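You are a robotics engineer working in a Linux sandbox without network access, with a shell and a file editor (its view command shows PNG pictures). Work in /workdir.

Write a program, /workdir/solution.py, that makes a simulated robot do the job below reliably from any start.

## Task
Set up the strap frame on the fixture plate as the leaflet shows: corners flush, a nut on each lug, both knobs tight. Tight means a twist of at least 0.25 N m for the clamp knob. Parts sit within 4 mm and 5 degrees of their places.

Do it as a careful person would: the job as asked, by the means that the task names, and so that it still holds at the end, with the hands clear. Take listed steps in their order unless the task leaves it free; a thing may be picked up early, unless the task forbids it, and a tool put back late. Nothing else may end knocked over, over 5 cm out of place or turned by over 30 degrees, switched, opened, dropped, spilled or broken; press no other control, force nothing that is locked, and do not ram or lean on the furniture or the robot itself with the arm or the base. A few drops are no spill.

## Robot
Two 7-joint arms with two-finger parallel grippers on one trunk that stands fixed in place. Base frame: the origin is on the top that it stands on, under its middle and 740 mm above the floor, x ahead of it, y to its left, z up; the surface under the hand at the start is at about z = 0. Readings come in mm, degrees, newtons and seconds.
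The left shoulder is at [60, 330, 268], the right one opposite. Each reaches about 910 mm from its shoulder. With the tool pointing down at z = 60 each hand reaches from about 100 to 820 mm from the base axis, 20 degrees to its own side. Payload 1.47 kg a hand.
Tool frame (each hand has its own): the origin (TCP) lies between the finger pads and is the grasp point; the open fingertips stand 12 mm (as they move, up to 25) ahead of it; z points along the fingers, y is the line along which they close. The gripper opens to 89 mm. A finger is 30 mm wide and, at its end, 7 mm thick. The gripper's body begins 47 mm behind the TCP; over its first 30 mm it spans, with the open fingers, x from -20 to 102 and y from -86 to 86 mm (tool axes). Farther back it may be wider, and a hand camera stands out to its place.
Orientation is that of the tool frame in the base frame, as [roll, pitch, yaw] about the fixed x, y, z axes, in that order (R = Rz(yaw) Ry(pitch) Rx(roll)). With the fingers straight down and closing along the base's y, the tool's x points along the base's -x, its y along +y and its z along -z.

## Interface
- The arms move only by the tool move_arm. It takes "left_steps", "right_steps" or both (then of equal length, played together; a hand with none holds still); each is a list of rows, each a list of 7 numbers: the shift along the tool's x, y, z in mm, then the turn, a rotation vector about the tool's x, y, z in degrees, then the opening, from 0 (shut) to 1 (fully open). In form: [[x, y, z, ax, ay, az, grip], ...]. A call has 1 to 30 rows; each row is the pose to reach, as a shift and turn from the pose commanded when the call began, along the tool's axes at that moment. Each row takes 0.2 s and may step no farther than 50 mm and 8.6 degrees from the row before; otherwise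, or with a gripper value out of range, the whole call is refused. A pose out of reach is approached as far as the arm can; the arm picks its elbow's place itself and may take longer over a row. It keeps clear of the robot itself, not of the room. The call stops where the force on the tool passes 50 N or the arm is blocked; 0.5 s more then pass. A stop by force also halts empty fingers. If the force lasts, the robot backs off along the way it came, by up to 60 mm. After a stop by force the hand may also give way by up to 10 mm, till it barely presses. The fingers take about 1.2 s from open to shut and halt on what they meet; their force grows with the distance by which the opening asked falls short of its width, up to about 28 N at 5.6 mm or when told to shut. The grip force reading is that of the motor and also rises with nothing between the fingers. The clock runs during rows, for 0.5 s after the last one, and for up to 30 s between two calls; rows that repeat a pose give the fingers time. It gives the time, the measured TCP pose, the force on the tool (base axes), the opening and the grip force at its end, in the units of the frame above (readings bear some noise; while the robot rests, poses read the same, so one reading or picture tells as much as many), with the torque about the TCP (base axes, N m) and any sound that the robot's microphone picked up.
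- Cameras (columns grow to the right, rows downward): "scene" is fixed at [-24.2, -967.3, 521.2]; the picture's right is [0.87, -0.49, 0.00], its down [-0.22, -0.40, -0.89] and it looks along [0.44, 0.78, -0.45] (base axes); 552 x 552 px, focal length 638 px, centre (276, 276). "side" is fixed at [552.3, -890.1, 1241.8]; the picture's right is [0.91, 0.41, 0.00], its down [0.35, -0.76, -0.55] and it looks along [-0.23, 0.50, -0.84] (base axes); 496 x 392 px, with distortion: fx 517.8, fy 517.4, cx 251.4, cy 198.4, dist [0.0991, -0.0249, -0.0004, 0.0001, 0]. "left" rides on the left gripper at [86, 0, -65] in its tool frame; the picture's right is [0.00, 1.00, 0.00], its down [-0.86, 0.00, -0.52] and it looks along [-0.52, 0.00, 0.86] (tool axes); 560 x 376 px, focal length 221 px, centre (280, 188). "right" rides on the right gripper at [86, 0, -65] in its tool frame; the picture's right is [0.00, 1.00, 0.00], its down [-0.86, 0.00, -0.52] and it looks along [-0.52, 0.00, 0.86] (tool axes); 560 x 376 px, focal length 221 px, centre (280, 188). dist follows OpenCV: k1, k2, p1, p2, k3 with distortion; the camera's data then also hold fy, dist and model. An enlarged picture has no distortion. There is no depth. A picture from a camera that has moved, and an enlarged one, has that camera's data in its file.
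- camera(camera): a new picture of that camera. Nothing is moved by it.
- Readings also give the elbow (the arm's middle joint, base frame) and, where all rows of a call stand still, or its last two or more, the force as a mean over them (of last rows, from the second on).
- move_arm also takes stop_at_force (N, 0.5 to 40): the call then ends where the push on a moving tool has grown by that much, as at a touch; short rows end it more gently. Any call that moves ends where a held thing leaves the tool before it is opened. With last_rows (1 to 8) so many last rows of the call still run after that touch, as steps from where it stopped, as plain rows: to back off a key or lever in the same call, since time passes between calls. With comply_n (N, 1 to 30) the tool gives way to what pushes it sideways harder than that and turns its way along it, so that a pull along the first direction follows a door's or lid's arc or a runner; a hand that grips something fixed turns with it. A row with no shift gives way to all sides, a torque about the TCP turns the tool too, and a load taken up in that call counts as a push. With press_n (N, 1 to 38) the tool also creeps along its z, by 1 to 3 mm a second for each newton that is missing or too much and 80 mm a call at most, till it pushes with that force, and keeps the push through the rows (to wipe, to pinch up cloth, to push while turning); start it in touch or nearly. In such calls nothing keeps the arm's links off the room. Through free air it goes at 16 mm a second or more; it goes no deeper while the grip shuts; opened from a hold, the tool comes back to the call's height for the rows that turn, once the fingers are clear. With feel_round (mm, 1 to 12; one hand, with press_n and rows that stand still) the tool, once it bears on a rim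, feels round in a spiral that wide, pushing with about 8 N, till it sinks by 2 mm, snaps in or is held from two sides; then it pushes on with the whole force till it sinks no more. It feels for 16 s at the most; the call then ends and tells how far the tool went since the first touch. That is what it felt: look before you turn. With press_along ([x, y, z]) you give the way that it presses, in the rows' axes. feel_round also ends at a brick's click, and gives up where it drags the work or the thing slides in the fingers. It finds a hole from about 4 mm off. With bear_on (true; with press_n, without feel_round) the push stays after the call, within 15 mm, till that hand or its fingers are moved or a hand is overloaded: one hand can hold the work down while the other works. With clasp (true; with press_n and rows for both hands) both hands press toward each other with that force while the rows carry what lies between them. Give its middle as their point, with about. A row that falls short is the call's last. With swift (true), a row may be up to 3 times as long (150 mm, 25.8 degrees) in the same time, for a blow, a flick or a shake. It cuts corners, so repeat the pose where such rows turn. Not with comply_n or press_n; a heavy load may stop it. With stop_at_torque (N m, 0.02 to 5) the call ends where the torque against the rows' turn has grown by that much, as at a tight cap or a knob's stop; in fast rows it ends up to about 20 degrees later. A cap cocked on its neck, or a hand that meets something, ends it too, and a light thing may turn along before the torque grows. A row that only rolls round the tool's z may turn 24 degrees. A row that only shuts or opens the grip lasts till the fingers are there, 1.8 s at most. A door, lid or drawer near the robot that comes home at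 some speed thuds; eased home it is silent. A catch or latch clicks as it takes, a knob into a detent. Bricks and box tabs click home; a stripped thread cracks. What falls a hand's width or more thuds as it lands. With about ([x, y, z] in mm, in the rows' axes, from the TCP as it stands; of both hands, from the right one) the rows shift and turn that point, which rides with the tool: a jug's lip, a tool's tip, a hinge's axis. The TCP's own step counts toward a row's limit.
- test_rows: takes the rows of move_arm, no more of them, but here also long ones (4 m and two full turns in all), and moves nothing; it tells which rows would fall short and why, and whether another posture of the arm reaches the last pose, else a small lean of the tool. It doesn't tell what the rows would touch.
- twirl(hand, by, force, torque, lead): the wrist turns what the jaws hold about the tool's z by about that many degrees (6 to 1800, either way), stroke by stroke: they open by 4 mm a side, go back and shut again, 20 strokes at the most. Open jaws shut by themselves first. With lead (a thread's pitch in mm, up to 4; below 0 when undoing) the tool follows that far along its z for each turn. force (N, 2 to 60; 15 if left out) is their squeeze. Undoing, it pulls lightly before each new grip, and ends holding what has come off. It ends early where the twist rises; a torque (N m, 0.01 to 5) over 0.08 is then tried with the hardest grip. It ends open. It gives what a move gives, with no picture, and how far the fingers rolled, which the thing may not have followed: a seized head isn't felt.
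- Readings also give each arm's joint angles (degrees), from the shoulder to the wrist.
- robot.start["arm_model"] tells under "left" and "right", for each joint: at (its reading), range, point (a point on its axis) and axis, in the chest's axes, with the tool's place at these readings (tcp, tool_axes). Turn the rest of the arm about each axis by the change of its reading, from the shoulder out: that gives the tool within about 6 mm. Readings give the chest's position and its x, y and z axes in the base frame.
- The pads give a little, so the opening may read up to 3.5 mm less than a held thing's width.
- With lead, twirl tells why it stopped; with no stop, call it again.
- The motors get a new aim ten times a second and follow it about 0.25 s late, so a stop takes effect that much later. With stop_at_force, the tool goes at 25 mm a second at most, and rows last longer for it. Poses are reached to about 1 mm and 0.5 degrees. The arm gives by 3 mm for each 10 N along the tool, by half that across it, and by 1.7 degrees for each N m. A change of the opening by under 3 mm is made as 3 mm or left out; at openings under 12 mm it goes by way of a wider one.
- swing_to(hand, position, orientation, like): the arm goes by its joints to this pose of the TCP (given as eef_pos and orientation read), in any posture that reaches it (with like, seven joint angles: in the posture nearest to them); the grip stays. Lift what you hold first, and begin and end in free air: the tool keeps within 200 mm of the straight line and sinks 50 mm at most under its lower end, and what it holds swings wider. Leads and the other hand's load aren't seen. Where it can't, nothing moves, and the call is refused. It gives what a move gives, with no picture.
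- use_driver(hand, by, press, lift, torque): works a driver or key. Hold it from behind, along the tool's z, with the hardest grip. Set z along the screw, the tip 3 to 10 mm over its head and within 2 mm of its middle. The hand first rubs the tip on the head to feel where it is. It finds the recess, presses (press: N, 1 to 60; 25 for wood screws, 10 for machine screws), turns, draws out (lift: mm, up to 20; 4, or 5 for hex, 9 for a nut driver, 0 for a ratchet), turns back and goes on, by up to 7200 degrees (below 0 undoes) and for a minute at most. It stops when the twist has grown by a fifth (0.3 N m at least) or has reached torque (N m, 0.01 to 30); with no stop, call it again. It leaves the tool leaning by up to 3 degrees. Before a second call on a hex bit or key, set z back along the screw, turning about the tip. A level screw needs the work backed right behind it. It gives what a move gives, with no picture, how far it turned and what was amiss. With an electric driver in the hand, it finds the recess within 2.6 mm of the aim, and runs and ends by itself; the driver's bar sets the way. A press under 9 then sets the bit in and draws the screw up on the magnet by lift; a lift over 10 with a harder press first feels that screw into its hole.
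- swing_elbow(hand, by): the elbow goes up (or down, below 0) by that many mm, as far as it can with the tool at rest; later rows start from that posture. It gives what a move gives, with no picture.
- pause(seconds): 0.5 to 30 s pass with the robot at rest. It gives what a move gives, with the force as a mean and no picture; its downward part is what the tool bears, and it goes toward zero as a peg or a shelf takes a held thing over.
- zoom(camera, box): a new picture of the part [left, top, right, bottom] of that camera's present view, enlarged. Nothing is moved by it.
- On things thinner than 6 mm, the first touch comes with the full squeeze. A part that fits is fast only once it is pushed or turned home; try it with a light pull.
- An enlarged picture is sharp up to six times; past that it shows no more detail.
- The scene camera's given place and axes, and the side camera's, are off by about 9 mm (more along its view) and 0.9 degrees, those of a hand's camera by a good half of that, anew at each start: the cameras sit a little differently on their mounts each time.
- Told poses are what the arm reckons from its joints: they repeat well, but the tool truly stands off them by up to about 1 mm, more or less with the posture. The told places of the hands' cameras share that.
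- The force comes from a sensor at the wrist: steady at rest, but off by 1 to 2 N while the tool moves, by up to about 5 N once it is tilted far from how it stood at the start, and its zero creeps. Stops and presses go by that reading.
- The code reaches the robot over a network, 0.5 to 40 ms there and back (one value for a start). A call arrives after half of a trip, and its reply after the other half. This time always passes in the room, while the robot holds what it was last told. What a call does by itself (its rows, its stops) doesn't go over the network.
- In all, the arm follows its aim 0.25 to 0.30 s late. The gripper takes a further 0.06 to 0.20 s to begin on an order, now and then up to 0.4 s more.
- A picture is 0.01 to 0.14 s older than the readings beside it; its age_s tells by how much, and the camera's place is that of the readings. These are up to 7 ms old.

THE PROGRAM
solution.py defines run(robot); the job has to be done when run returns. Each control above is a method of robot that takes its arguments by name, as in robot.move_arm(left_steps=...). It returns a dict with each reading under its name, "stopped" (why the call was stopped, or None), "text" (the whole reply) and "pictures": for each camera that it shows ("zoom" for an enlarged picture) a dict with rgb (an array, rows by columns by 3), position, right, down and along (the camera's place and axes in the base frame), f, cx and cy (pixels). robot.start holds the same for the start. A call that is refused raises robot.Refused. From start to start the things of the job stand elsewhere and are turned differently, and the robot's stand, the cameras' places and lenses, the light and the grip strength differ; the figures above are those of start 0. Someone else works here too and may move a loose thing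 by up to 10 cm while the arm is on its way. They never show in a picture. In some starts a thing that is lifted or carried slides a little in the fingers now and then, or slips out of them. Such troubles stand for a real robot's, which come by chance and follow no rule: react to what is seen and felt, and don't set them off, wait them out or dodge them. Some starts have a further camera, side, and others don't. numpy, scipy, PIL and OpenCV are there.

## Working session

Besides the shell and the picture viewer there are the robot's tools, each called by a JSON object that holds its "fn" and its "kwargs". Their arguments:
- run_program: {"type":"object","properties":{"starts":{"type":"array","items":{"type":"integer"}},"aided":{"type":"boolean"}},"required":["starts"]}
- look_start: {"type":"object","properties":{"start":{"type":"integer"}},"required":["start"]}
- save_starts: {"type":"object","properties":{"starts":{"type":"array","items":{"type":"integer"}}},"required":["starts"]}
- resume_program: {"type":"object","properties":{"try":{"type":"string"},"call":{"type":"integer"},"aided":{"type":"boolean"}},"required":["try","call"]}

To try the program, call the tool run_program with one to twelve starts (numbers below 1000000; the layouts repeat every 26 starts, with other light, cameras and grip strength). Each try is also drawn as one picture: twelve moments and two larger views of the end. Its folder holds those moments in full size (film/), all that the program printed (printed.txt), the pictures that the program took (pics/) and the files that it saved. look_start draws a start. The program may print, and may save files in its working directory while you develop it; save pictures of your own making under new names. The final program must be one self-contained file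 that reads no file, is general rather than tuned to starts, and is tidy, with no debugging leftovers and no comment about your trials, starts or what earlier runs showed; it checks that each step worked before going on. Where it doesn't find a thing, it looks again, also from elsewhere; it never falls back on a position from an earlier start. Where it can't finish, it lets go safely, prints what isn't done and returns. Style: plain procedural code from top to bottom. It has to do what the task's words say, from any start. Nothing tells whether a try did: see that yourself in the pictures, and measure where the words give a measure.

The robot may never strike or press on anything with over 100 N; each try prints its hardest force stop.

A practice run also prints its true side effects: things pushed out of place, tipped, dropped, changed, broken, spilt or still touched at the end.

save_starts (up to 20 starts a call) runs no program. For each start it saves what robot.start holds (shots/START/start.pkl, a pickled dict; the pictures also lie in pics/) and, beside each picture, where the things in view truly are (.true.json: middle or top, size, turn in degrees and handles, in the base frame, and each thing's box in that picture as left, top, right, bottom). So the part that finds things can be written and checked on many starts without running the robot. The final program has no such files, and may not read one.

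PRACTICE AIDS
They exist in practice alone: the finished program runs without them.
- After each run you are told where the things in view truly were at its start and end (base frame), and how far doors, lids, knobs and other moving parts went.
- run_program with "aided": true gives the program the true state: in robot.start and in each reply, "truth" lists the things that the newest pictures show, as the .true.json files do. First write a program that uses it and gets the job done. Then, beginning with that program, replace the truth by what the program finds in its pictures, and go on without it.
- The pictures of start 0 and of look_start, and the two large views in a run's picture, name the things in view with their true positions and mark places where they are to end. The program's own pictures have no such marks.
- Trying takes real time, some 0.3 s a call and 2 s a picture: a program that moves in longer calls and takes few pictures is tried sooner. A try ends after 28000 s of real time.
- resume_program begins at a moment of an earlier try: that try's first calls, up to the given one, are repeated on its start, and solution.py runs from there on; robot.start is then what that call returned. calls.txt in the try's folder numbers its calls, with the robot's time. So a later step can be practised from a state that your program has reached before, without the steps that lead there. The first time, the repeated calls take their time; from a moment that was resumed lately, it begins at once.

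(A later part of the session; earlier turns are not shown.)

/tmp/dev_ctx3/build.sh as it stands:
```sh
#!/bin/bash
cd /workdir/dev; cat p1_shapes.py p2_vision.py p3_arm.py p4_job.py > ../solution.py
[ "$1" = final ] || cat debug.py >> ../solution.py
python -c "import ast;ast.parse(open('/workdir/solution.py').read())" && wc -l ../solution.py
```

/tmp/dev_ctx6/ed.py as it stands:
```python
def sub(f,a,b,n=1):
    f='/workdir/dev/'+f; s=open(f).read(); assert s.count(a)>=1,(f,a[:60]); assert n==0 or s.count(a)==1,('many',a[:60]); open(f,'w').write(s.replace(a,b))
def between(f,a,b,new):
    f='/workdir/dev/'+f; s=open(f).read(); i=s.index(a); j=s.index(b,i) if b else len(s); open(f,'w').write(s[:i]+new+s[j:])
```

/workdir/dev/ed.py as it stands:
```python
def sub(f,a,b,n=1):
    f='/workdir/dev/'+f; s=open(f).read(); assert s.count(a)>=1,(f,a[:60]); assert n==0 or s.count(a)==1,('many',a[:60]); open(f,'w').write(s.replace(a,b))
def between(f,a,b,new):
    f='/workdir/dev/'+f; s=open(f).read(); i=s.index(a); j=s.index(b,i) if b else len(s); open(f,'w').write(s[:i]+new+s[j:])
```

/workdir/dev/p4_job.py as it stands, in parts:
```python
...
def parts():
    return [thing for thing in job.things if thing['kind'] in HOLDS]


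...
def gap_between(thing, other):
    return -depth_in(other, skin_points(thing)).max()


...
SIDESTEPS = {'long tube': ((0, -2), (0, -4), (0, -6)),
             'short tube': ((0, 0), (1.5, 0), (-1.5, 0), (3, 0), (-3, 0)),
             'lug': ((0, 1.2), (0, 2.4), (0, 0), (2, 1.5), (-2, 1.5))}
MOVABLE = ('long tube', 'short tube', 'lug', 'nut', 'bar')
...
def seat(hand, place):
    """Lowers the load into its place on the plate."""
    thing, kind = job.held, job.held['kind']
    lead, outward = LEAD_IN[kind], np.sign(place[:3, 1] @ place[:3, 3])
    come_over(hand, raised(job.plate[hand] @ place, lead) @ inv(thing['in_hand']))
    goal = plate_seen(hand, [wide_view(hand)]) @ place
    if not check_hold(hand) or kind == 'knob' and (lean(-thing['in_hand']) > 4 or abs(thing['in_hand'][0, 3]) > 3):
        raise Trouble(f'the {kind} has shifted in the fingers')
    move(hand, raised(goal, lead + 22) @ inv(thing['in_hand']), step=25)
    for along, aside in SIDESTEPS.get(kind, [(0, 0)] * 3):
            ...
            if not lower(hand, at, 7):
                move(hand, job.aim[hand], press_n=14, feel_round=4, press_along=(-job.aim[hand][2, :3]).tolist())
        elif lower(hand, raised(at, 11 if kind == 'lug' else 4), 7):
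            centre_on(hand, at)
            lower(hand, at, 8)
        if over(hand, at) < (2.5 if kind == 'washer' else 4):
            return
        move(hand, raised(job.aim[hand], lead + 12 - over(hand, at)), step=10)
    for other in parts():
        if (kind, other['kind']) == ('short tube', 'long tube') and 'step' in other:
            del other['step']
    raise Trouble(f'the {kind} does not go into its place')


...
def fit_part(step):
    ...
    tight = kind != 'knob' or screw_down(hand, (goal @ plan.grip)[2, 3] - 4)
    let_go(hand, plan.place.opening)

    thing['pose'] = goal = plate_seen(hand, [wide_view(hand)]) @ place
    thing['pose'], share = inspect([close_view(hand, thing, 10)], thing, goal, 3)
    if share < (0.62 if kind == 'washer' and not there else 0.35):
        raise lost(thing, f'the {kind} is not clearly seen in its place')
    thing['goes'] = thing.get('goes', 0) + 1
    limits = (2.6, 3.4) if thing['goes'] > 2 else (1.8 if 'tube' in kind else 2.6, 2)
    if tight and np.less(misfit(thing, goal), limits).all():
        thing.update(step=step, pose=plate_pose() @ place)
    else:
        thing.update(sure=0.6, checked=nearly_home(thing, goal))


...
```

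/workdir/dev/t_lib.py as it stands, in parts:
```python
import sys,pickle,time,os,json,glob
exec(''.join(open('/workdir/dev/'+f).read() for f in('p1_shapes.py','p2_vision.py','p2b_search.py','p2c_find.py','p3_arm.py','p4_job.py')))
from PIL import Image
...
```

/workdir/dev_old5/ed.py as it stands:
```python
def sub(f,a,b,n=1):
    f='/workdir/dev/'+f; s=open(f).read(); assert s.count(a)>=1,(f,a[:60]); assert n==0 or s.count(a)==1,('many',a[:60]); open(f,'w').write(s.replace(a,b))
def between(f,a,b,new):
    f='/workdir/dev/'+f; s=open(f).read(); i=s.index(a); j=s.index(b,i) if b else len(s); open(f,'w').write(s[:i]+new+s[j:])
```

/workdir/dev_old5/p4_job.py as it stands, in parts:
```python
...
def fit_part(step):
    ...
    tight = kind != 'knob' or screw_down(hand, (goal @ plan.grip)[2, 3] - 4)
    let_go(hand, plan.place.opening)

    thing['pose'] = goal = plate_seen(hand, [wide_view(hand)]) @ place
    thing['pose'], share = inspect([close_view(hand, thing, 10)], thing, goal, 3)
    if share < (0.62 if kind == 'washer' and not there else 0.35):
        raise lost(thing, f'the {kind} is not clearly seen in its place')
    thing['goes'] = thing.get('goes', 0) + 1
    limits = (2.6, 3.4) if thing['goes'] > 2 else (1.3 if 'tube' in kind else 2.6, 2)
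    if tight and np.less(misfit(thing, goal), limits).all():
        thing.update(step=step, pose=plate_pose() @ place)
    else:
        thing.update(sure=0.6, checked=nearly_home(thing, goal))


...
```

```bash
cd /workdir; export OMP_NUM_THREADS=1 PYTHONPATH=$PYTHONPATH:/workdir/dev
python - <<'E'
from ed import *
sub('p4_job.py','''    for other in parts():
        if (kind, other['kind']) == ('short tube', 'long tube') and 'step' in other:
            del other['step']
    raise''','''    for other in parts():
        if kind in SIDESTEPS and 'tube' in other['kind'] and gap_between(dict(thing, pose=goal), other) < 4:
            other.pop('step', None)
    raise''')
sub('p4_job.py','''    """Lowers the load into its place on the plate."""''','''    """Lowers the load into its place on the plate. If it does not pass the tubes there, they count as loose again."""''')
sub('p4_job.py','''(1.8 if 'tube' in kind else 2.6, 2)''','''(1.3 if 'tube' in kind else 2.6, 2)''')
sub('p4_job.py',''''lug': ((0, 1.2), (0, 2.4), (0, 0), (2, 1.5), (-2, 1.5))}''',''''lug': ((0, 1.5), (0, 2.7), (0, 0.3), (2, 1.8), (-2, 1.8))}''')
E
grep -h -A3 "'stop_at_force': 4" runs/028_start104/say.txt runs/028_start106/say.txt runs/028_start133/say.txt | grep -B0 -A0 "w 24.* {'stop_at_force': 4" | cut -c1-230; for r in 104 106 133; do grep -B3 "w 24.* {'stop_at_force': 4" runs/028_start$r/say.txt | grep "force': 8" | cut -c1-110; done; grep -h "NO ROUTE\|test_rows" runs/028_*/say.txt | awk '{$1="";$2="";print}' | cut -c1-200 | sort | uniq -c | sort -rn | head -40
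```

```text
 442   995       move_ l [ 380.8 -121.2   48. ] F [-1.7 -0.4  0.8] w 24.8 27.7 t551 {'stop_at_force': 4} stopped in row 6 (left hand): the force on the tool changed by as much as was asked; the commanded pose now lies on the row's
--
 482  1045       move_ r [ 279.9 -118.7   49. ] F [1.3 0.  0.6] w 24.8 27.7 t606 {'stop_at_force': 4} stopped in row 7 (right hand): the force on the tool changed by as much as was asked; the commanded pose now lies on the row's l
--
 330   773       move_ l [ 381.2 -120.3   48. ] F [-0.6  0.3  0.5] w 24.9 28.1 t442 {'stop_at_force': 4} stopped in row 4 (left hand): the force on the tool changed by as much as was asked; the commanded pose now lies on the row's
--
 357   802       move_ r [ 381.5 -120.1   49.2] F [-1.4  0.2  1.7] w 24.9 28.3 t478 {'stop_at_force': 4} stopped in row 6 (right hand): the force on the tool changed by as much as was asked; the commanded pose now lies on the row'
--
 397   846       move_ l [ 280.6 -120.5   48.4] F [-0.2  1.  -0.5] w 24.9 28.2 t529 {'stop_at_force': 4} stopped in row 8 (left hand): the force on the tool changed by as much as was asked; the commanded pose now lies on the row's
--
 419   912       move_ l [381.7 -72.6  52.6] F [-3.   0.7 -1.8] w 24.8 24.0 t581 {'stop_at_force': 4}  
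--
 451   950       move_ l [ 281.4 -122.1   48.6] F [-0.7  1.8  4. ] w 24.8 23.9 t621 {'stop_at_force': 4} stopped in row 8 (left hand): the force on the tool changed by as much as was asked; the commanded pose now lies on the row's
 441   993       move_ l [ 380.9 -121.7   48. ] F [-2.6  0.2  0.8] w 24.8 27.9 t549 {'stop_at_force': 8}  
 481  1042       move_ r [ 280.8 -118.3   48.7] F [-0.2 -0.7  3.3] w 24.8 28.2 t604 {'stop_at_force': 8}  
 329   772       move_ l [ 381.1 -120.3   48.1] F [-1.2  1.1  3. ] w 24.9 28.2 t441 {'stop_at_force': 8}  
 356   800       move_ r [ 381.5 -120.2   49.3] F [-2.4 -0.6  1.6] w 24.9 27.9 t476 {'stop_at_force': 8}  
 396   842       move_ l [ 280.5 -121.2   48.5] F [-1.3  1.4  3.1] w 24.9 28.0 t527 {'stop_at_force': 8}  
 418   910       move_ l [380.1 -72.3  52.6] F [-0.2  0.5 -2.1] w 24.8 23.9 t579 {'stop_at_force': 8}  
 450   947       move_ l [ 283.5 -122.3   48.7] F [0.9 0.8 2.7] w 24.8 23.9 t619 {'stop_at_force': 8}  
      1   NO ROUTE right [599.4 -422.0 150.0|y-170.8 L0.0]
      1   NO ROUTE right [280.6 51.0 150.0|y-90.1 L42.0]
      1   NO ROUTE right [185.3 178.5 150.0|y-150.0 L42.0]
      1   NO ROUTE right [145.0 147.2 150.0|y-90.0 L48.0]
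      1   NO ROUTE right [140.0 146.6 150.0|y-90.0 L48.0]
      1   NO ROUTE low right [561.1 -315.0 47.9|y-180.0 L48.0]
      1   NO ROUTE low right [280.9 36.1 112.6|y-90.0 L42.0]
      1   NO ROUTE low right [280.6 33.2 112.9|y-90.1 L42.0]
      1   NO ROUTE low right [280.5 -21.4 101.5|y-90.1 L0.0]
      1   NO ROUTE low right [246.7 -77.9 79.3|y-240.0 L60.0]
      1   NO ROUTE low right [239.5 39.8 83.2|y45.0 L42.0]
      1   NO ROUTE low right [157.4 162.4 64.8|y-150.0 L42.0]
      1   NO ROUTE low right [145.0 183.3 51.7|y-90.0 L48.0]
      1   NO ROUTE low right [140.0 182.8 51.3|y-90.0 L48.0]
      1   NO ROUTE low right [137.4 87.6 64.8|y-240.0 L42.0]
      1   NO ROUTE low left [361.4 101.6 85.5|y-210.0 L24.0]
      1   NO ROUTE low left [358.5 2.2 85.9|y-225.0 L18.0]
      1   NO ROUTE low left [354.6 307.7 101.7|y-240.0 L6.0]
      1   NO ROUTE low left [337.3 130.6 120.9|y-180.0 L24.0]
      1   NO ROUTE low left [331.2 130.5 125.6|y-210.0 L0.0]
      1   NO ROUTE low left [251.5 -178.0 80.7|y-255.0 L54.0]
      1   NO ROUTE low left [251.3 88.0 78.3|y-105.0 L60.0]
      1   NO ROUTE left [60.0 770.0 260.1|y-10.0 L0.0]
```

```bash
cd /workdir; ls dev; cat dev/build.sh; dev/build.sh; python dev/lint.py | grep -E "^(undefined|long|unused \{)"; wc -l solution.py dev/p*.py
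```

```text
base0.py
build.sh
collect.py
debug.py
drops.off
ed.py
ev.sh
ev2.sh
exp1.py
exp2.py
exp3.py
fits.py
kin0.py
lint.py
log.sh
p1_shapes.py
p2_vision.py
p2b_search.py
p2c_find.py
p3_arm.py
p4_job.py
span.sh
t_all.py
t_cal.py
t_cand.py
t_carry.py
t_chain.py
t_data.py
t_edge.py
t_feat.py
t_find.py
t_geo.py
t_grip.py
t_hold.py
t_lib.py
t_map.py
t_off.py
t_plan.py
t_reach.py
t_reg.py
t_reg2.py
t_rev.py
t_seat.py
t_shape.py
t_show.py
t_steps.py
t_take.py
vis.py
#!/bin/bash
cd /workdir/dev; cat p1_shapes.py p2_vision.py p2b_search.py p2c_find.py p3_arm.py p4_job.py > ../solution.py
[ "$1" = final ] || cat debug.py >> ../solution.py
python -c "import ast;ast.parse(open('/workdir/solution.py').read())" && wc -l ../solution.py
2151 ../solution.py
unused {'run', 'lying'}
  2151 solution.py
   256 dev/p1_shapes.py
   373 dev/p2_vision.py
   121 dev/p2b_search.py
   121 dev/p2c_find.py
   399 dev/p3_arm.py
   760 dev/p4_job.py
  4181 total
```

```bash
cd /workdir; cat dev/p4_job.py
```

```text
# ---------------------------------------------------------------- taking stock

def parts():
    return [thing for thing in job.things if thing['kind'] in HOLDS]


def loose(kind=None):
    return [thing for thing in parts() if 'step' not in thing and kind in (None, thing['kind'])]


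def missing(kind):
    return sum(step[0] == kind for step in PLAN) - sum(thing['kind'] == kind for thing in job.things)


def plate_pose():
    return job.things[0]['pose']


def on_plate(thing, margin=15):
    return (np.abs(apply(inv(plate_pose()), middle_of(thing))[:2]) < (100 + margin, 150 + margin)).all()


def open_steps():
    return [step for step in range(len(PLAN)) if not any(thing.get('step') == step for thing in job.things)]


def nearest_twin(thing, goal):
    return min(twins(thing['kind'], goal), key=lambda T: apart(T, thing['pose'])[1])


def misfit(thing, goal):
    """How far a part is from a goal and, unless it is round, by what angle."""
    distance, angle = apart(thing['pose'], nearest_twin(thing, goal))
    return distance, angle * (thing['kind'] in MOVABLE)


def nearly_home(thing, goal):
    """Whether a part is on its seat, or a knob on its stud, so that it need not be lifted."""
    kind, shift = thing['kind'], (thing['pose'] - goal)[:3, 3]
    if kind == 'knob':
        return norm(shift[:2]) < 5 and lean(thing['pose']) < 12
    close = np.less(misfit(thing, goal), (12, 9)).all() if 'tube' in kind else norm(shift[:2]) < 4
    return close and -3 < shift[2] < (12 if kind == 'nut' else 2.5) and lean(thing['pose']) < 3


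def home_of(thing):
    """The open step at whose place a loose part nearly is. None if there is none."""
    return next((step for step in open_steps()
                 if PLAN[step][0] == thing['kind'] and nearly_home(thing, plate_pose() @ PLAN[step][1])), None)


def get_ready(robot):
    job.__dict__.update(robot=robot, reading=dict(robot.start), held=None, out=set(SIDES), refused=[], mishaps=[],
                        camera_fix={hand: np.eye(4) for hand in SIDES}, opening=dict.fromkeys(SIDES, 0), surveys=0,
                        shaken=False, unfound=0, bare=None, table_tint={}, plate={}, lens={},
                        things=[dict(kind='stand', pose=flat(0, 0))])
    job.aim = {hand: tool(hand) for hand in SIDES}
    for hand in SIDES:
        view = view_of(hand, robot.start['pictures'][hand])
        job.lens[hand] = dict(f=view['f'], centre=view['centre'], size=view['size'],
                              mount=inv(tool(hand)) @ view['told'])
        job.things.append(dict(kind='column', pose=flat(*shoulder(hand)[:2])))
    for hand in SIDES:
        move(hand, raised(job.aim[hand], max(1, 330 - job.aim[hand][2, 3])))


def find_plate():
    for hand, eye, yaw in (('left', (330, 20, 480), 0), ('right', (330, -150, 480), -20),
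                           ('left', (400, 250, 480), 180), ('right', (400, -250, 480), 180)):
        use(hand)
        if look_from(hand, eye, yaw, 25):
            view = wide_view(hand)
            learn_table_tint(view)
            plate = spot_plate(view)
            if plate is not None:
                job.things[:0] = [dict(kind=kind, pose=plate) for kind in ('plate', 'plate fittings', 'wall')]
                return
    raise Trouble('the fixture plate is not to be seen')


def first_survey():
    """Calibrates both cameras on the plate and finds what stands on the bench."""
    views = []
    for hand in sorted(SIDES, key=lambda hand: hand not in job.out):
        plate = plate_pose()
        far = look_over_side(hand)
        if not far:
            raise Trouble(f'the {hand} camera cannot be brought over the bench')
        learn_table_tint(far[0])
        if not views:
            job.things += find_leaflet(far, plate, job.things)
        job.plate[hand] = calibrate(look_round(hand, plate[:3, 3], 215, wide_view) + far, plate)
        job.things[0]['pose'] = job.things[1]['pose'] = np.mean(list(job.plate.values()), axis=0)
        views += far
    job.things = [thing for thing in job.things if thing['kind'] != 'leaflet']
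    job.things += find_leaflet(views, plate_pose(), job.things)
    for kind in ('rack', 'rail'):
        job.things += find(views, kind, 1, job.things, around(plate_pose()[:3, 3], 440))
    map_bench(views)


def plate_seen(hand, views):
    """The plate's pose as this hand sees it now; that takes out the arm's own error."""
    T, share = fit(views, 'plate', job.plate[hand], (2, 2, 1.5, 0.3, 0.3, 0.4), job.things[1:], rounds=2)
    return T if share > 0.4 else job.plate[hand]


def inspect(views, thing, goal, reach):
    """The pose at which views show a part, at or near its place, and the share of its outline that they show."""
    kind = thing['kind']
    if 'tube' in kind:
        trials = [(goal, (r, r, 0, 0, 0, 100 * r / SHAPES[kind]['radius'])) for r in {2, reach}]
    else:
        yaws = (0, 20, -20) if WAYS[kind][0].period == 60 else (0,)
        trials = [(goal @ flat(0, 0, 0, yaw), (0.7, 0.7, 5, 0, 0, min(10, 3 * reach))) for yaw in yaws]
    return max((fit(views, kind, *trial, all_but(thing)) for trial in trials), key=lambda found: found[1])


def within(thing, region):
    return all(low < value < high for value, (low, high) in zip(middle_of(thing), region))


def still_there(views, thing, plate):
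    """Checks a part against new views and notes where it is now. A fitted one that has shifted is loose again."""
    others, skin = all_but(thing), skin_points(thing)[::5]
    views = [view for view in best_views(views, thing, others) if in_sight(view, skin, others).mean() > 0.35]
    if len(views) < 2:
        return True
    if 'step' not in thing:
        thing.update(examine(views, thing['kind'], thing['pose'], others))
        return thing['sure'] > 0.3
    goal = plate @ PLAN[thing['step']][1]
    seen = dict(thing, pose=inspect(views, thing, goal, 8)[0])
    sure = own_share(views, seen, others)
    if sure > 0.25 and np.greater(misfit(seen, goal), (2.7, 3.5)).any():
        del thing['step']
        thing.update(pose=seen['pose'], sure=sure, checked=sure > 0.45 and nearly_home(seen, goal))
    return sure > 0.12


def add_missing(views, region, last_seen):
    """Looks for the parts that are not on the list: where they were, where they fit, and all over a region."""
    for kind in (kind for kind in WAYS if kind in HOLDS and missing(kind)):
        seats = [place for name, place in PLAN if name == kind]
        if 'pin' in kind:
            seats = [flat(x, y, seats[0][2, 3]) for x, y in HOLES]
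        guesses = [dict(kind=kind, pose=plate_pose() @ place) for place in seats] + list(last_seen)
        guesses = [thing['pose'] for thing in guesses if thing['kind'] == kind and within(thing, region)
                   and colour_share(views, thing, job.things) > 0.2]
        job.things += find(views, kind, missing(kind), job.things, region, guesses)


def take_stock(views, region, last_seen=()):
    """Brings the list of the parts in a region up to date."""
    if not views:
        raise Trouble('no camera can be brought to look at the work')
    listed, closest = [thing for thing in parts() if within(thing, region)], best_views(views, job.things[0], ())
    plate = plate_seen(closest[0]['hand'], closest) if closest else plate_pose()
    add_missing(views, region, last_seen)
    while gone := [thing for thing in listed if not still_there(views, thing, plate)]:
        job.things, listed, last_seen = all_but(*gone), without(listed, *gone), [*last_seen, *gone]
        add_missing(views, region, last_seen)


def map_bench(views):
    """Finds all loose parts anew, what else stands on the bench, and where it is bare."""
    last_seen = loose()
    job.things = [thing for thing in all_but(*last_seen) if thing['kind'] != 'clutter']
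    take_stock(views, (BENCH[0], around(plate_pose()[:3, 3], 750 if job.surveys else 600)[1]), last_seen)
    job.things += find_clutter(views, job.things, (BENCH[0], around(plate_pose()[:3, 3], 600)[1]))
    xs, ys = (np.arange(low, high, 5.0) for low, high in BENCH)
    job.bare = np.nan_to_num(from_above(views, 'table', xs, ys, 0)).max(0) > 0.5


def nearest_hand(point):
    return min(SIDES, key=lambda hand: abs(norm((point - shoulder(hand))[:2]) - 380) - 80 * (hand in job.out))


def look_round_plate():
    middle = plate_pose()[:3, 3]
    return look_round(nearest_hand(middle), middle, 240, panorama)


def survey():
    """Looks over the whole bench again, from other places than before."""
    job.surveys += 1
    hands = sorted(SIDES, key=lambda hand: hand not in job.out)
    views = [view for hand in hands for view in look_over_side(hand, (0, 35, -35)[job.surveys % 3])]
    map_bench(views + look_round_plate())
    job.unfound = len(PLAN) - len(parts())


def review():
    """Makes sure that the fitted parts are still in their places."""
    if len(open_steps()) < len(PLAN):
        take_stock(look_round_plate(), around(plate_pose()[:3, 3], 240))
    job.shaken = False


def look_for(thing, reach):
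    """Takes stock of what is within reach of a thing's last place."""
    point, job.things = np.array((*middle_of(thing)[:2], 10)), all_but(thing)
    views = look_round(nearest_hand(point), point, 200 + 0.6 * reach, panorama)
    if len(views) > 1 or not thing['sure']:
        take_stock(views, around(point, reach + SHAPES[thing['kind']]['radius']), [thing])
    else:
        job.things.append(thing)
    for other in loose():
        if reach < 100 and within(other, around(point, reach)):
            other['checked'] = True


def doubtful(thing):
    return not thing.get('checked') and (thing['sure'] < 0.5 or lean(thing['pose']) > 1 or on_plate(thing))


def mishaps_at(thing):
    return sum(norm((T[:3, 3] - middle_of(thing))[:2]) < SHAPES[thing['kind']]['radius'] + 15 for T in job.mishaps)


def choose(step):
    """The loose part to take for a step. A doubtful one gets a closer look, a missing one a new survey."""
    kind, surveys = PLAN[step][0], 0
    for _ in range(12):
        thing = max((thing for thing in loose(kind) if home_of(thing) in (None, step)), default=None,
                    key=lambda thing: 3 * (home_of(thing) == step) + on_plate(thing) + min(thing['sure'], 0.6)
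                    + thing['sure'] / 100 - lean(thing['pose']) / 500 - 0.2 * mishaps_at(thing))
        if not thing and surveys == 2:
            break
        if not thing or mishaps_at(thing) % 4 == 3 and not surveys:
            survey()
            surveys += 1
        elif doubtful(thing):
            look_for(thing, 40)
        else:
            return thing
    raise Hopeless(f'no {kind} is to be found')


# ---------------------------------------------------------------- planning a grip

def spaced(axis, offsets, height):
    return [(0, 0, height) + side * offset * axis for offset in offsets for side in (1, -1)[:1 + (offset > 0)]]


# For each kind, the ways to hold it, the best first: the line on which the fingers close, its width there,
# how far the tips may reach past the point that they take, and such points.
X, Y, Z = np.eye(3)
HOLDS = {
    'stop pin': [(Y, 25, (11, 7, 4), spaced(Z, (0, 7), 28)), (Z, 42, (9, 4), [21 * Z]), (Y, 15.4, (6, 3), [4 * Z])],
    'locating pin': [(Y, 8, (10, 6, 2.5), spaced(Z, (0, 6), 32)), (Y, 15.7, (6, 3), [8 * Z]),
                     (turn((0, 9.7, 0)) @ Z, 48.5, (4, 2), [24 * Z - 2 * X])],
    'long tube': [(Y, 25, (7, 2, -4, -7.5), spaced(X, (0, 22, 44, 66, 85), 12.5))],
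    'short tube': [(Y, 25, (7, 2, -4, -7.5), spaced(X, (0, 13, 26), 12.5)), (X, 72, (9, 2), [12.5 * Z]),
                   (Z, 25, (7, 2), spaced(X, (0, 26), 12.5))],
    'lug': [(X, 58, (4.5, 3, 1.5, 0), spaced(Y, (0, 12), 3)), (Y, 40, (4.5, 3, 1.5, 0), spaced(X, (0, 18), 3)),
            (Z, 6, (6, 3), spaced(X, (21,), 3) + spaced(Y, (13,), 3))],
    'nut': [(Y, 17, (2.4, 1.2, 4.2, -1), [4.5 * Z]), (X, 19.6, (4.2, 2), [4.5 * Z]), (Z, 9, (7, 3), [4.5 * Z])],
    'bar': [(Y, 22, (4.2, 1.5, -1), spaced(X, (0, 18, 36, 50), 5)), (Z, 10, (8, 3), spaced(X, (0, 25, 50), 5))],
    'washer': [(Y, 28, (4.5, 2.3, 1.2, 0), [2.5 * Z]), (Z, 5, (6, 3), [2.5 * Z + 9 * X])],
    'knob': [(Y, 39, (9, 4), [20 * Z]), (Y, 18.8, (6, 3), [6 * Z]), (Z, 27.5, (8, 4), [14 * Z])],
}
RELEASES = np.array([hand_axes(0, tilt) @ turn((roll, 0, 0)) for roll in (0, 35, -35) for tilt in range(-42, 63)])


def twins(kind, T):
    """The poses in which a kind is the same to the fingers as in T."""
    if WAYS[kind][0].period > 1 and kind != 'knob':
        return [T @ flat(0, 0, 0, yaw) for yaw in range(0, 360, WAYS[kind][0].period)]
    first = heading(T[2, :2]) if lean(T) % 180 > 5 else 0
    return [T @ flat(0, 0, 0, first + yaw) for yaw in range(0, 360, 15)]


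def downward(options, grip, weight):
    """Of a thing's (cost, pose) options, those at which the hand comes from above, with the cost of its lean."""
    tools = np.array([T for _, T in options]).reshape(-1, 4, 4) @ grip
    leans, rolls = lean(-tools), np.abs(tools[:, 2, 1])
    return [(options[k][0] + weight * (leans[k] + 60 * rolls[k]), options[k][1])
            for k in np.flatnonzero((leans < 66) & (rolls < 0.6) & (tools[:, 2, 0] > -0.8))]


def aims(thing):
    """The ways in which a hand can meet a thing as it lies, the best first."""
    starts, found = [(0, T) for T in twins(thing['kind'], thing['pose'])], []
    for rank, (line, width, depths, points) in enumerate(HOLDS[thing['kind']]):
        for axes in [turn(side * 90 * np.cross(Y, line)) for side in (1, -1)[:1 + (line[2] > 0)]]:
            for point in points:
                for tilt in range(-180, 180, 6):
                    grip = pose(point, axes @ hand_axes(0, tilt)) @ flat(0, 0, -finger_reach(width))
                    picks = downward(starts, grip, 1 / 15)
                    if picks:
                        found.append(SimpleNamespace(cost=1.5 * rank + norm(point - points[0]) / 18, grip=grip,
                                                     width=width, depths=depths, picks=picks))
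    return sorted(found, key=lambda aim: aim.cost + min(cost for cost, _ in aim.picks))


def grips(kind, aim, shifts):
    """Tool poses in a kind's own frame, with the thing deeper or shallower and more or less off the pads' middle."""
    fingers, own = finger_boxes(aim.width + 2.6, aim.width + 14), by_y(SHAPES[kind]['skin'])
    for cost, shift, depth in sorted((0.5 * k + (shift / 8) ** 2, shift, depth)
                                     for shift in shifts for k, depth in enumerate(aim.depths)):
        grip = aim.grip @ flat(shift, 0, depth)
        if clearance(grip, fingers, own, -np.inf) > 0 and clearance(grip, BODY_BOXES, own, -np.inf) > 4:
            yield cost, grip


def room_at(at, width, points):
    """The cost of coming down to a pose and how far the fingers can open there. None if there is no room."""
    for cost, gap in ((0, 7), (0.6, 3.5)):
        fingers = finger_boxes(width, width + 2 * gap)
        for height in (1.6, 12, 30, 50, None):
            P = backed(at, height) if height else overhead(at)
< truncated lines 315-419 >
...15]
        spots[hand] = handy_spots(places, way, points) if on_side else places

    def goals_for(hand, grip):
        leans, axis, goals = RELEASES @ grip[:3, :3].T, 2 * on_side, []
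        off, strain = np.abs(lean(leans) - lean(way.pose)), lean(-RELEASES) + 60 * np.abs(RELEASES[:, 2, 1])
        for k in {np.where(off <= most, strain, 999).argmin() for most in (0.6, way.slack / 2, way.slack)
                  if off.min() <= most}:
            axes = turn((0, 0, heading(way.pose[:, axis]) - heading(leans[k][:, axis]))) @ leans[k]
            rest = pose((*-axes[:2] @ middle, -(corners @ axes[2]).min()), axes)
            goals += [(cost + 3 * off[k] / way.slack, spot @ rest) for cost, spot in spots[hand]]
        return goals

    return goals_for


def plan_set_down(thing):
    """A way to set a thing on the bench where it is easier to take: upright, or as near to that as can be."""
    plans = (plan_move(thing, rests(thing, way)) for way in WAYS[thing['kind']] if way.slack)
    return next((plan for plan in plans if plan), None)


# ---------------------------------------------------------------- taking and setting down

def out_of_reach(hand, T):
    job.refused.append((hand, T))
    return Trouble(f'the {hand} arm does not reach there')


def come_over(hand, T):
    """Brings a hand into free air over a pose, and makes sure that it can go down to it."""
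    use(hand)
    there = job.held and carry(hand, raised(T, 22))
    if not there:
        rise(hand)
        there = travel(hand, overhead(T))
    if not (there and can_follow(hand, [backed(T, 50), T])):
        raise out_of_reach(hand, T)


def lost(thing, why, T=None):
    """Notes that a thing has to be looked for, and the pose at which that came out."""
    job.mishaps.append(thing['pose'] if T is None else T)
    thing['sure'] = 0
    return Trouble(why)


def sight(thing, plan, start, spread):
    """Corrects a lying thing's pose from a new picture. Gives its twin pose start, corrected likewise."""
    kind, others, view = thing['kind'], all_but(thing), close_view(plan.hand, thing, 6 + 2 * spread)
    sway = min(15, 70 * spread / SHAPES[kind]['radius'])
    T, share = fit([view], kind, thing['pose'], (spread, spread, 0, 0, 0, sway), others)
    if spread > 2:
        moved, better = fit([view], kind, T, (22, 22, 0, 0, 0, 2 * sway), others, rounds=6)
        T, share = (moved, better) if better > share + 0.1 else (T, share)
    seen = share > (0.3 if colour_share([view], dict(thing, pose=T), others) > 0.15 else 0.5)
    if not seen or norm(middle_of(dict(thing, pose=T)) - middle_of(thing)) > 8:
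        raise lost(thing, f'the {kind} is not where it was', start @ plan.grip)
    corrected, thing['pose'] = T @ inv(thing['pose']) @ start, T
    spins = len(twins(kind, T)) > 6 and lean(T) % 180 < 5
    return pose(corrected[:3, 3], (start if spins else corrected)[:3, :3])


def reach_down(thing, hand, at, height, force):
    """Brings open fingers gently to a height over their pose at a thing."""
    feel(hand, backed(at, height), force)
    if over(hand, backed(at, height)) > (10 if height else 2.5):
        if not job.reading['stopped']:
            raise out_of_reach(hand, at)
        raise lost(thing, f"the hand met something on its way down to the {thing['kind']}", at)


def take(thing, plan):
    """From overhead, grips a thing as planned."""
    hand, kind, wide = plan.hand, thing['kind'], max(plan.pick.opening, 45)
    set_grip(hand, wide)
    start = sight(thing, plan, plan.pick.pose, 5)
    at, boxes, points = start @ plan.grip, finger_boxes(wide, wide) + BODY_BOXES, obstacles()
    height = next((up for up in range(25, 95, 5) if clearance(backed(at, up), boxes, points) > 11), 95)
    reach_down(thing, hand, at, height, 8)
    start = sight(thing, plan, start, 2)
    closer = start @ plan.grip
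    at = pose(at[:3, 3] + at[:3, 1] * apply(inv(at), closer[:3, 3])[1], closer[:3, :3])
    job.opening[hand] = plan.pick.opening
    move(hand, backed(at, height), backed(at, height))
    reach_down(thing, hand, at, 0, 4)
    set_grip(hand, 0)
    if not max(plan.width - 4.5, 0.6) < job.reading[hand + '_grip_width'] < plan.width + 3:
        set_grip(hand, plan.pick.opening)
        raise lost(thing, f'the fingers did not close on the {kind}', at)
    off_x, _, off_z = apply(inv(tool(hand)), at[:3, 3])
    spin = pose(axes=start[:3, :3].T @ thing['pose'][:3, :3])
    thing.update(in_hand=flat(off_x, 0, off_z) @ inv(plan.grip) @ spin, width=plan.width)
    thing['pose'], plan.place.pose, job.held = tool(hand) @ thing['in_hand'], plan.place.pose @ spin, thing


def pick_up(thing, plan):
    come_over(plan.hand, plan.pick.pose @ plan.grip)
    take(thing, plan)
    move(plan.hand, backed(job.aim[plan.hand], 50), step=25)


def check_hold(hand):
    """Looks at how the load sits in the fingers. Tells whether it is clearly seen there."""
    thing, at = job.held, tool(hand)
    kind, others, view = thing['kind'], all_but(thing), close_view(hand, thing, 12)
    T, share = fit([view], kind, thing['pose'], (2.5, 1.5, 1, 0.5, 0.5, 0.5), others, at[:3, :3])
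    sway = min(28, 400 / SHAPES[kind]['radius'])
    slid, better = fit([view], kind, T, (6, 0.5, 7, 0.3, sway, 0.3), others, at[:3, :3], 5)
    if better > share + 0.12:
        T, share = slid, better
    if share > 0.3:
        thing.update(pose=T, in_hand=inv(at) @ T)
    return share > 0.3


def let_go(hand, opening):
    job.held = None
    set_grip(hand, opening)
    rise(hand)


def set_down(hand, place):
    """Sets the load on the bench."""
    thing = job.held
    come_over(hand, place.pose @ inv(thing['in_hand']))
    seen = check_hold(hand)
    at = place.pose @ inv(thing['in_hand'])
    if seen:
        move(hand, backed(at, 50), backed(at, 12), step=25)
    feel(hand, backed(at, -4), 3)
    level = seen and lean(place.pose) < 1
    thing.update(pose=pose(np.append(thing['pose'][:2, 3], place.pose[2, 3]), place.pose[:3, :3]),
                 sure=0.6 if level else 0.4, checked=False)
    let_go(hand, place.opening)


def free_hand():
    """Sets down what the hand still holds."""
    thing, (hand,) = job.held, job.out
    rise(hand)
    grip = inv(thing['in_hand'])
    for way in WAYS[thing['kind']]:
        goals = way.slack and reachable(hand, downward(rests(thing, way)(hand, grip), grip, 1 / 30), grip)
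        place = goals and roomiest(goals, grip, thing['width'], obstacles(thing), (0, 2.5, 8))
        if place:
            return set_down(hand, place)
    feel(hand, raised(job.aim[hand], -job.aim[hand][2, 3]), 3)
    thing['sure'] = 0
    let_go(hand, thing['width'] + 12)


def cover_of(thing):
    """A part that keeps this one from being lifted. None if there is none."""
    for other in near(thing, parts(), 20):
        counts = [(depth_in(other, skin_points(thing) + up * Z) > 1.5).sum() for up in (0, 4, 8, 14, 20)]
        if max(counts) > 2 * counts[0] + 8:
            return other
    return None


def gap_between(thing, other):
    return -depth_in(other, skin_points(thing)).max()


def set_aside(thing):
    """Moves a part to where it is easier to take, or else one that lies on it or hems it in."""
    neighbours = [other for other in near(thing, parts(), 25) if gap_between(thing, other) < 25]
    neighbours.sort(key=lambda other: 50 * bool(cover_of(other)) + 25 * ('step' in other) + gap_between(thing, other))
    for mover in [thing] + neighbours:
        for _ in range(3):
            mover = cover_of(mover) or mover
        if 'step' not in mover and doubtful(mover):
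            return look_for(mover, 40)
        plan = None if mover['kind'] == 'knob' and 'step' in mover else plan_set_down(mover)
        if plan:
            mover.pop('step', None)
            job.mishaps.append(mover['pose'])
            pick_up(mover, plan)
            return set_down(plan.hand, plan.place)
    raise lost(thing, f"there is no way to grip the {thing['kind']}")


# ---------------------------------------------------------------- fitting the parts

# How far over its seat a part meets what guides it.
LEAD_IN = {'stop pin': 12, 'locating pin': 14, 'long tube': 30, 'short tube': 25, 'lug': PIN_TOP,
           'nut': PIN_TOP - 6, 'bar': STUD_TOP - 25, 'washer': STUD_TOP - 35, 'knob': STUD_TOP - 40}

# For parts that go down between others: the shifts, lengthwise and outward, at which to try to pass them.
SIDESTEPS = {'long tube': ((0, -2), (0, -4), (0, -6)),
             'short tube': ((0, 0), (1.5, 0), (-1.5, 0), (3, 0), (-3, 0)),
             'lug': ((0, 1.5), (0, 2.7), (0, 0.3), (2, 1.8), (-2, 1.8))}
MOVABLE = ('long tube', 'short tube', 'lug', 'nut', 'bar')
TIGHT = 0.4


def lower(hand, T, force):
    """Straight down to just under the height of a pose. Tells whether the hand got about that far."""
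    feel(hand, raised(job.aim[hand], T[2, 3] - 2 - job.aim[hand][2, 3]), force)
    return over(hand, T) < 5.5


def seat(hand, place):
    """Lowers the load into its place on the plate. If it does not pass the tubes there, they count as loose again."""
    thing, kind = job.held, job.held['kind']
    lead, outward = LEAD_IN[kind], np.sign(place[:3, 1] @ place[:3, 3])
    come_over(hand, raised(job.plate[hand] @ place, lead) @ inv(thing['in_hand']))
    goal = plate_seen(hand, [wide_view(hand)]) @ place
    if not check_hold(hand) or kind == 'knob' and (lean(-thing['in_hand']) > 4 or abs(thing['in_hand'][0, 3]) > 3):
        raise Trouble(f'the {kind} has shifted in the fingers')
    move(hand, raised(goal, lead + 22) @ inv(thing['in_hand']), step=25)
    for along, aside in SIDESTEPS.get(kind, [(0, 0)] * 3):
        check_hold(hand)
        at, beside = (goal @ flat(along, outward * shift) @ inv(thing['in_hand']) for shift in (0, aside))
        feel(hand, raised(beside, lead + 4), 6)
        centre_on(hand, beside)
        if kind == 'knob':
            lower(hand, at, 6)
            return
        if kind not in SIDESTEPS:
            if not lower(hand, at, 7):
                move(hand, job.aim[hand], press_n=14, feel_round=4, press_along=(-job.aim[hand][2, :3]).tolist())
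        elif lower(hand, raised(at, 11 if kind == 'lug' else 4), 7):
            centre_on(hand, at)
            lower(hand, at, 8)
        if over(hand, at) < (2.5 if kind == 'washer' else 4):
            return
        move(hand, raised(job.aim[hand], lead + 12 - over(hand, at)), step=10)
    for other in parts():
        if kind in SIDESTEPS and 'tube' in other['kind'] and gap_between(dict(thing, pose=goal), other) < 4:
            other.pop('step', None)
    raise Trouble(f'the {kind} does not go into its place')


def slide_home(thing, plan, place):
    """Takes a part that is nearly home and brings it there."""
    hand = plan.hand
    come_over(hand, plan.pick.pose @ plan.grip)
    goal = plate_seen(hand, [wide_view(hand)]) @ place
    take(thing, plan)
    if thing['kind'] in MOVABLE:
        home = nearest_twin(thing, goal) @ inv(thing['in_hand'])
        feel(hand, raised(home, over(hand, home) + 1), 8)
        centre_on(hand, home)
        lower(hand, raised(home, 1), 8)


def screw_down(hand, lowest):
    """Runs the knob in the fingers down its stud. Tells whether it has become tight."""
    job.held = None
    for _ in range(5):
        reply = call('twirl', hand=hand, by=1800, force=25, torque=TIGHT, lead=1.5)
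        job.aim[hand] = tool(hand)
        if reply['stopped'] or tool(hand)[2, 3] < lowest:
            break
    return 'rose to the torque' in str(reply['stopped'])


def fit_part(step):
    """One go at a step: it fits a part, brings one home that is nearly there, or makes way for that."""
    kind, place = PLAN[step]
    thing, goal = choose(step), plate_pose() @ place
    if step != open_steps()[0]:
        return
    for other in without(loose(), thing):
        if home_of(other) is None and (on_plate(other, 0) or gap_between(dict(kind=kind, pose=goal), other) < 3):
            return set_aside(other)
    there = nearly_home(thing, goal)
    goals = [(0, T) for T in twins(kind, thing['pose'] if there else goal)]
    plan = (there or not cover_of(thing)) and plan_move(thing, lambda hand, grip: goals, centred=kind == 'knob')
    if not plan:
        if there and kind == 'knob':
            raise lost(thing, 'the knob on its stud is out of reach')
        return set_aside(thing)
    hand = plan.hand
    if there:
        slide_home(thing, plan, place)
    else:
        pick_up(thing, plan)
        seat(hand, raised(inv(plate_pose()) @ plan.place.pose, plan.place.hover))
    if kind == 'long tube':
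        to_stop_pins = np.sign(place[0, 3]) * plate_pose()[:3, 0]
        feel(hand, pose(3 * to_stop_pins) @ job.aim[hand], 4, step=0.4)
    tight = kind != 'knob' or screw_down(hand, (goal @ plan.grip)[2, 3] - 4)
    let_go(hand, plan.place.opening)

    thing['pose'] = goal = plate_seen(hand, [wide_view(hand)]) @ place
    thing['pose'], share = inspect([close_view(hand, thing, 10)], thing, goal, 3)
    if share < (0.62 if kind == 'washer' and not there else 0.35):
        raise lost(thing, f'the {kind} is not clearly seen in its place')
    thing['goes'] = thing.get('goes', 0) + 1
    limits = (2.6, 3.4) if thing['goes'] > 2 else (1.3 if 'tube' in kind else 2.6, 2)
    if tight and np.less(misfit(thing, goal), limits).all():
        thing.update(step=step, pose=plate_pose() @ place)
    else:
        thing.update(sure=0.6, checked=nearly_home(thing, goal))


def complete(last):
    """Works on, in order, till all steps up to this one are done."""
    why = 'a part does not stay in its place'
    for _ in range(30):
        try:
            if job.held:
                free_hand()
            while astray := [thing for thing in loose() if not thing['sure']]:
                look_for(astray[0], 170)
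            if job.shaken:
                review()
            if len(PLAN) - len(parts()) > job.unfound:
                survey()
            if min(open_steps(), default=len(PLAN)) > last:
                return
            fit_part(open_steps()[0])
        except (Trouble, job.robot.Refused) as trouble:
            why, job.shaken = trouble, True
            print(f'Trying again: {why}.')
    raise Hopeless(why)


def run(robot):
    try:
        get_ready(robot)
        find_plate()
        first_survey()
        for step, (kind, _) in enumerate(PLAN):
            job.shaken = kind in ('bar', 'knob') and kind != PLAN[step - 1][0]
            complete(step)
        job.shaken = True
        complete(len(PLAN) - 1)
    except (Hopeless, Trouble, robot.Refused) as trouble:
        print(f'Stopped: {trouble}.')
    for hand in job.out:
        try:
            if job.held:
                free_hand()
            park(hand)
        except (Trouble, robot.Refused) as trouble:
            print(f'Not cleared away: {trouble}.')
    left = [PLAN[step][0] for step in open_steps()]
    print(f"Not in place: {', '.join(left)}." if left else 'The frame is set up and both knobs are tight.')
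```

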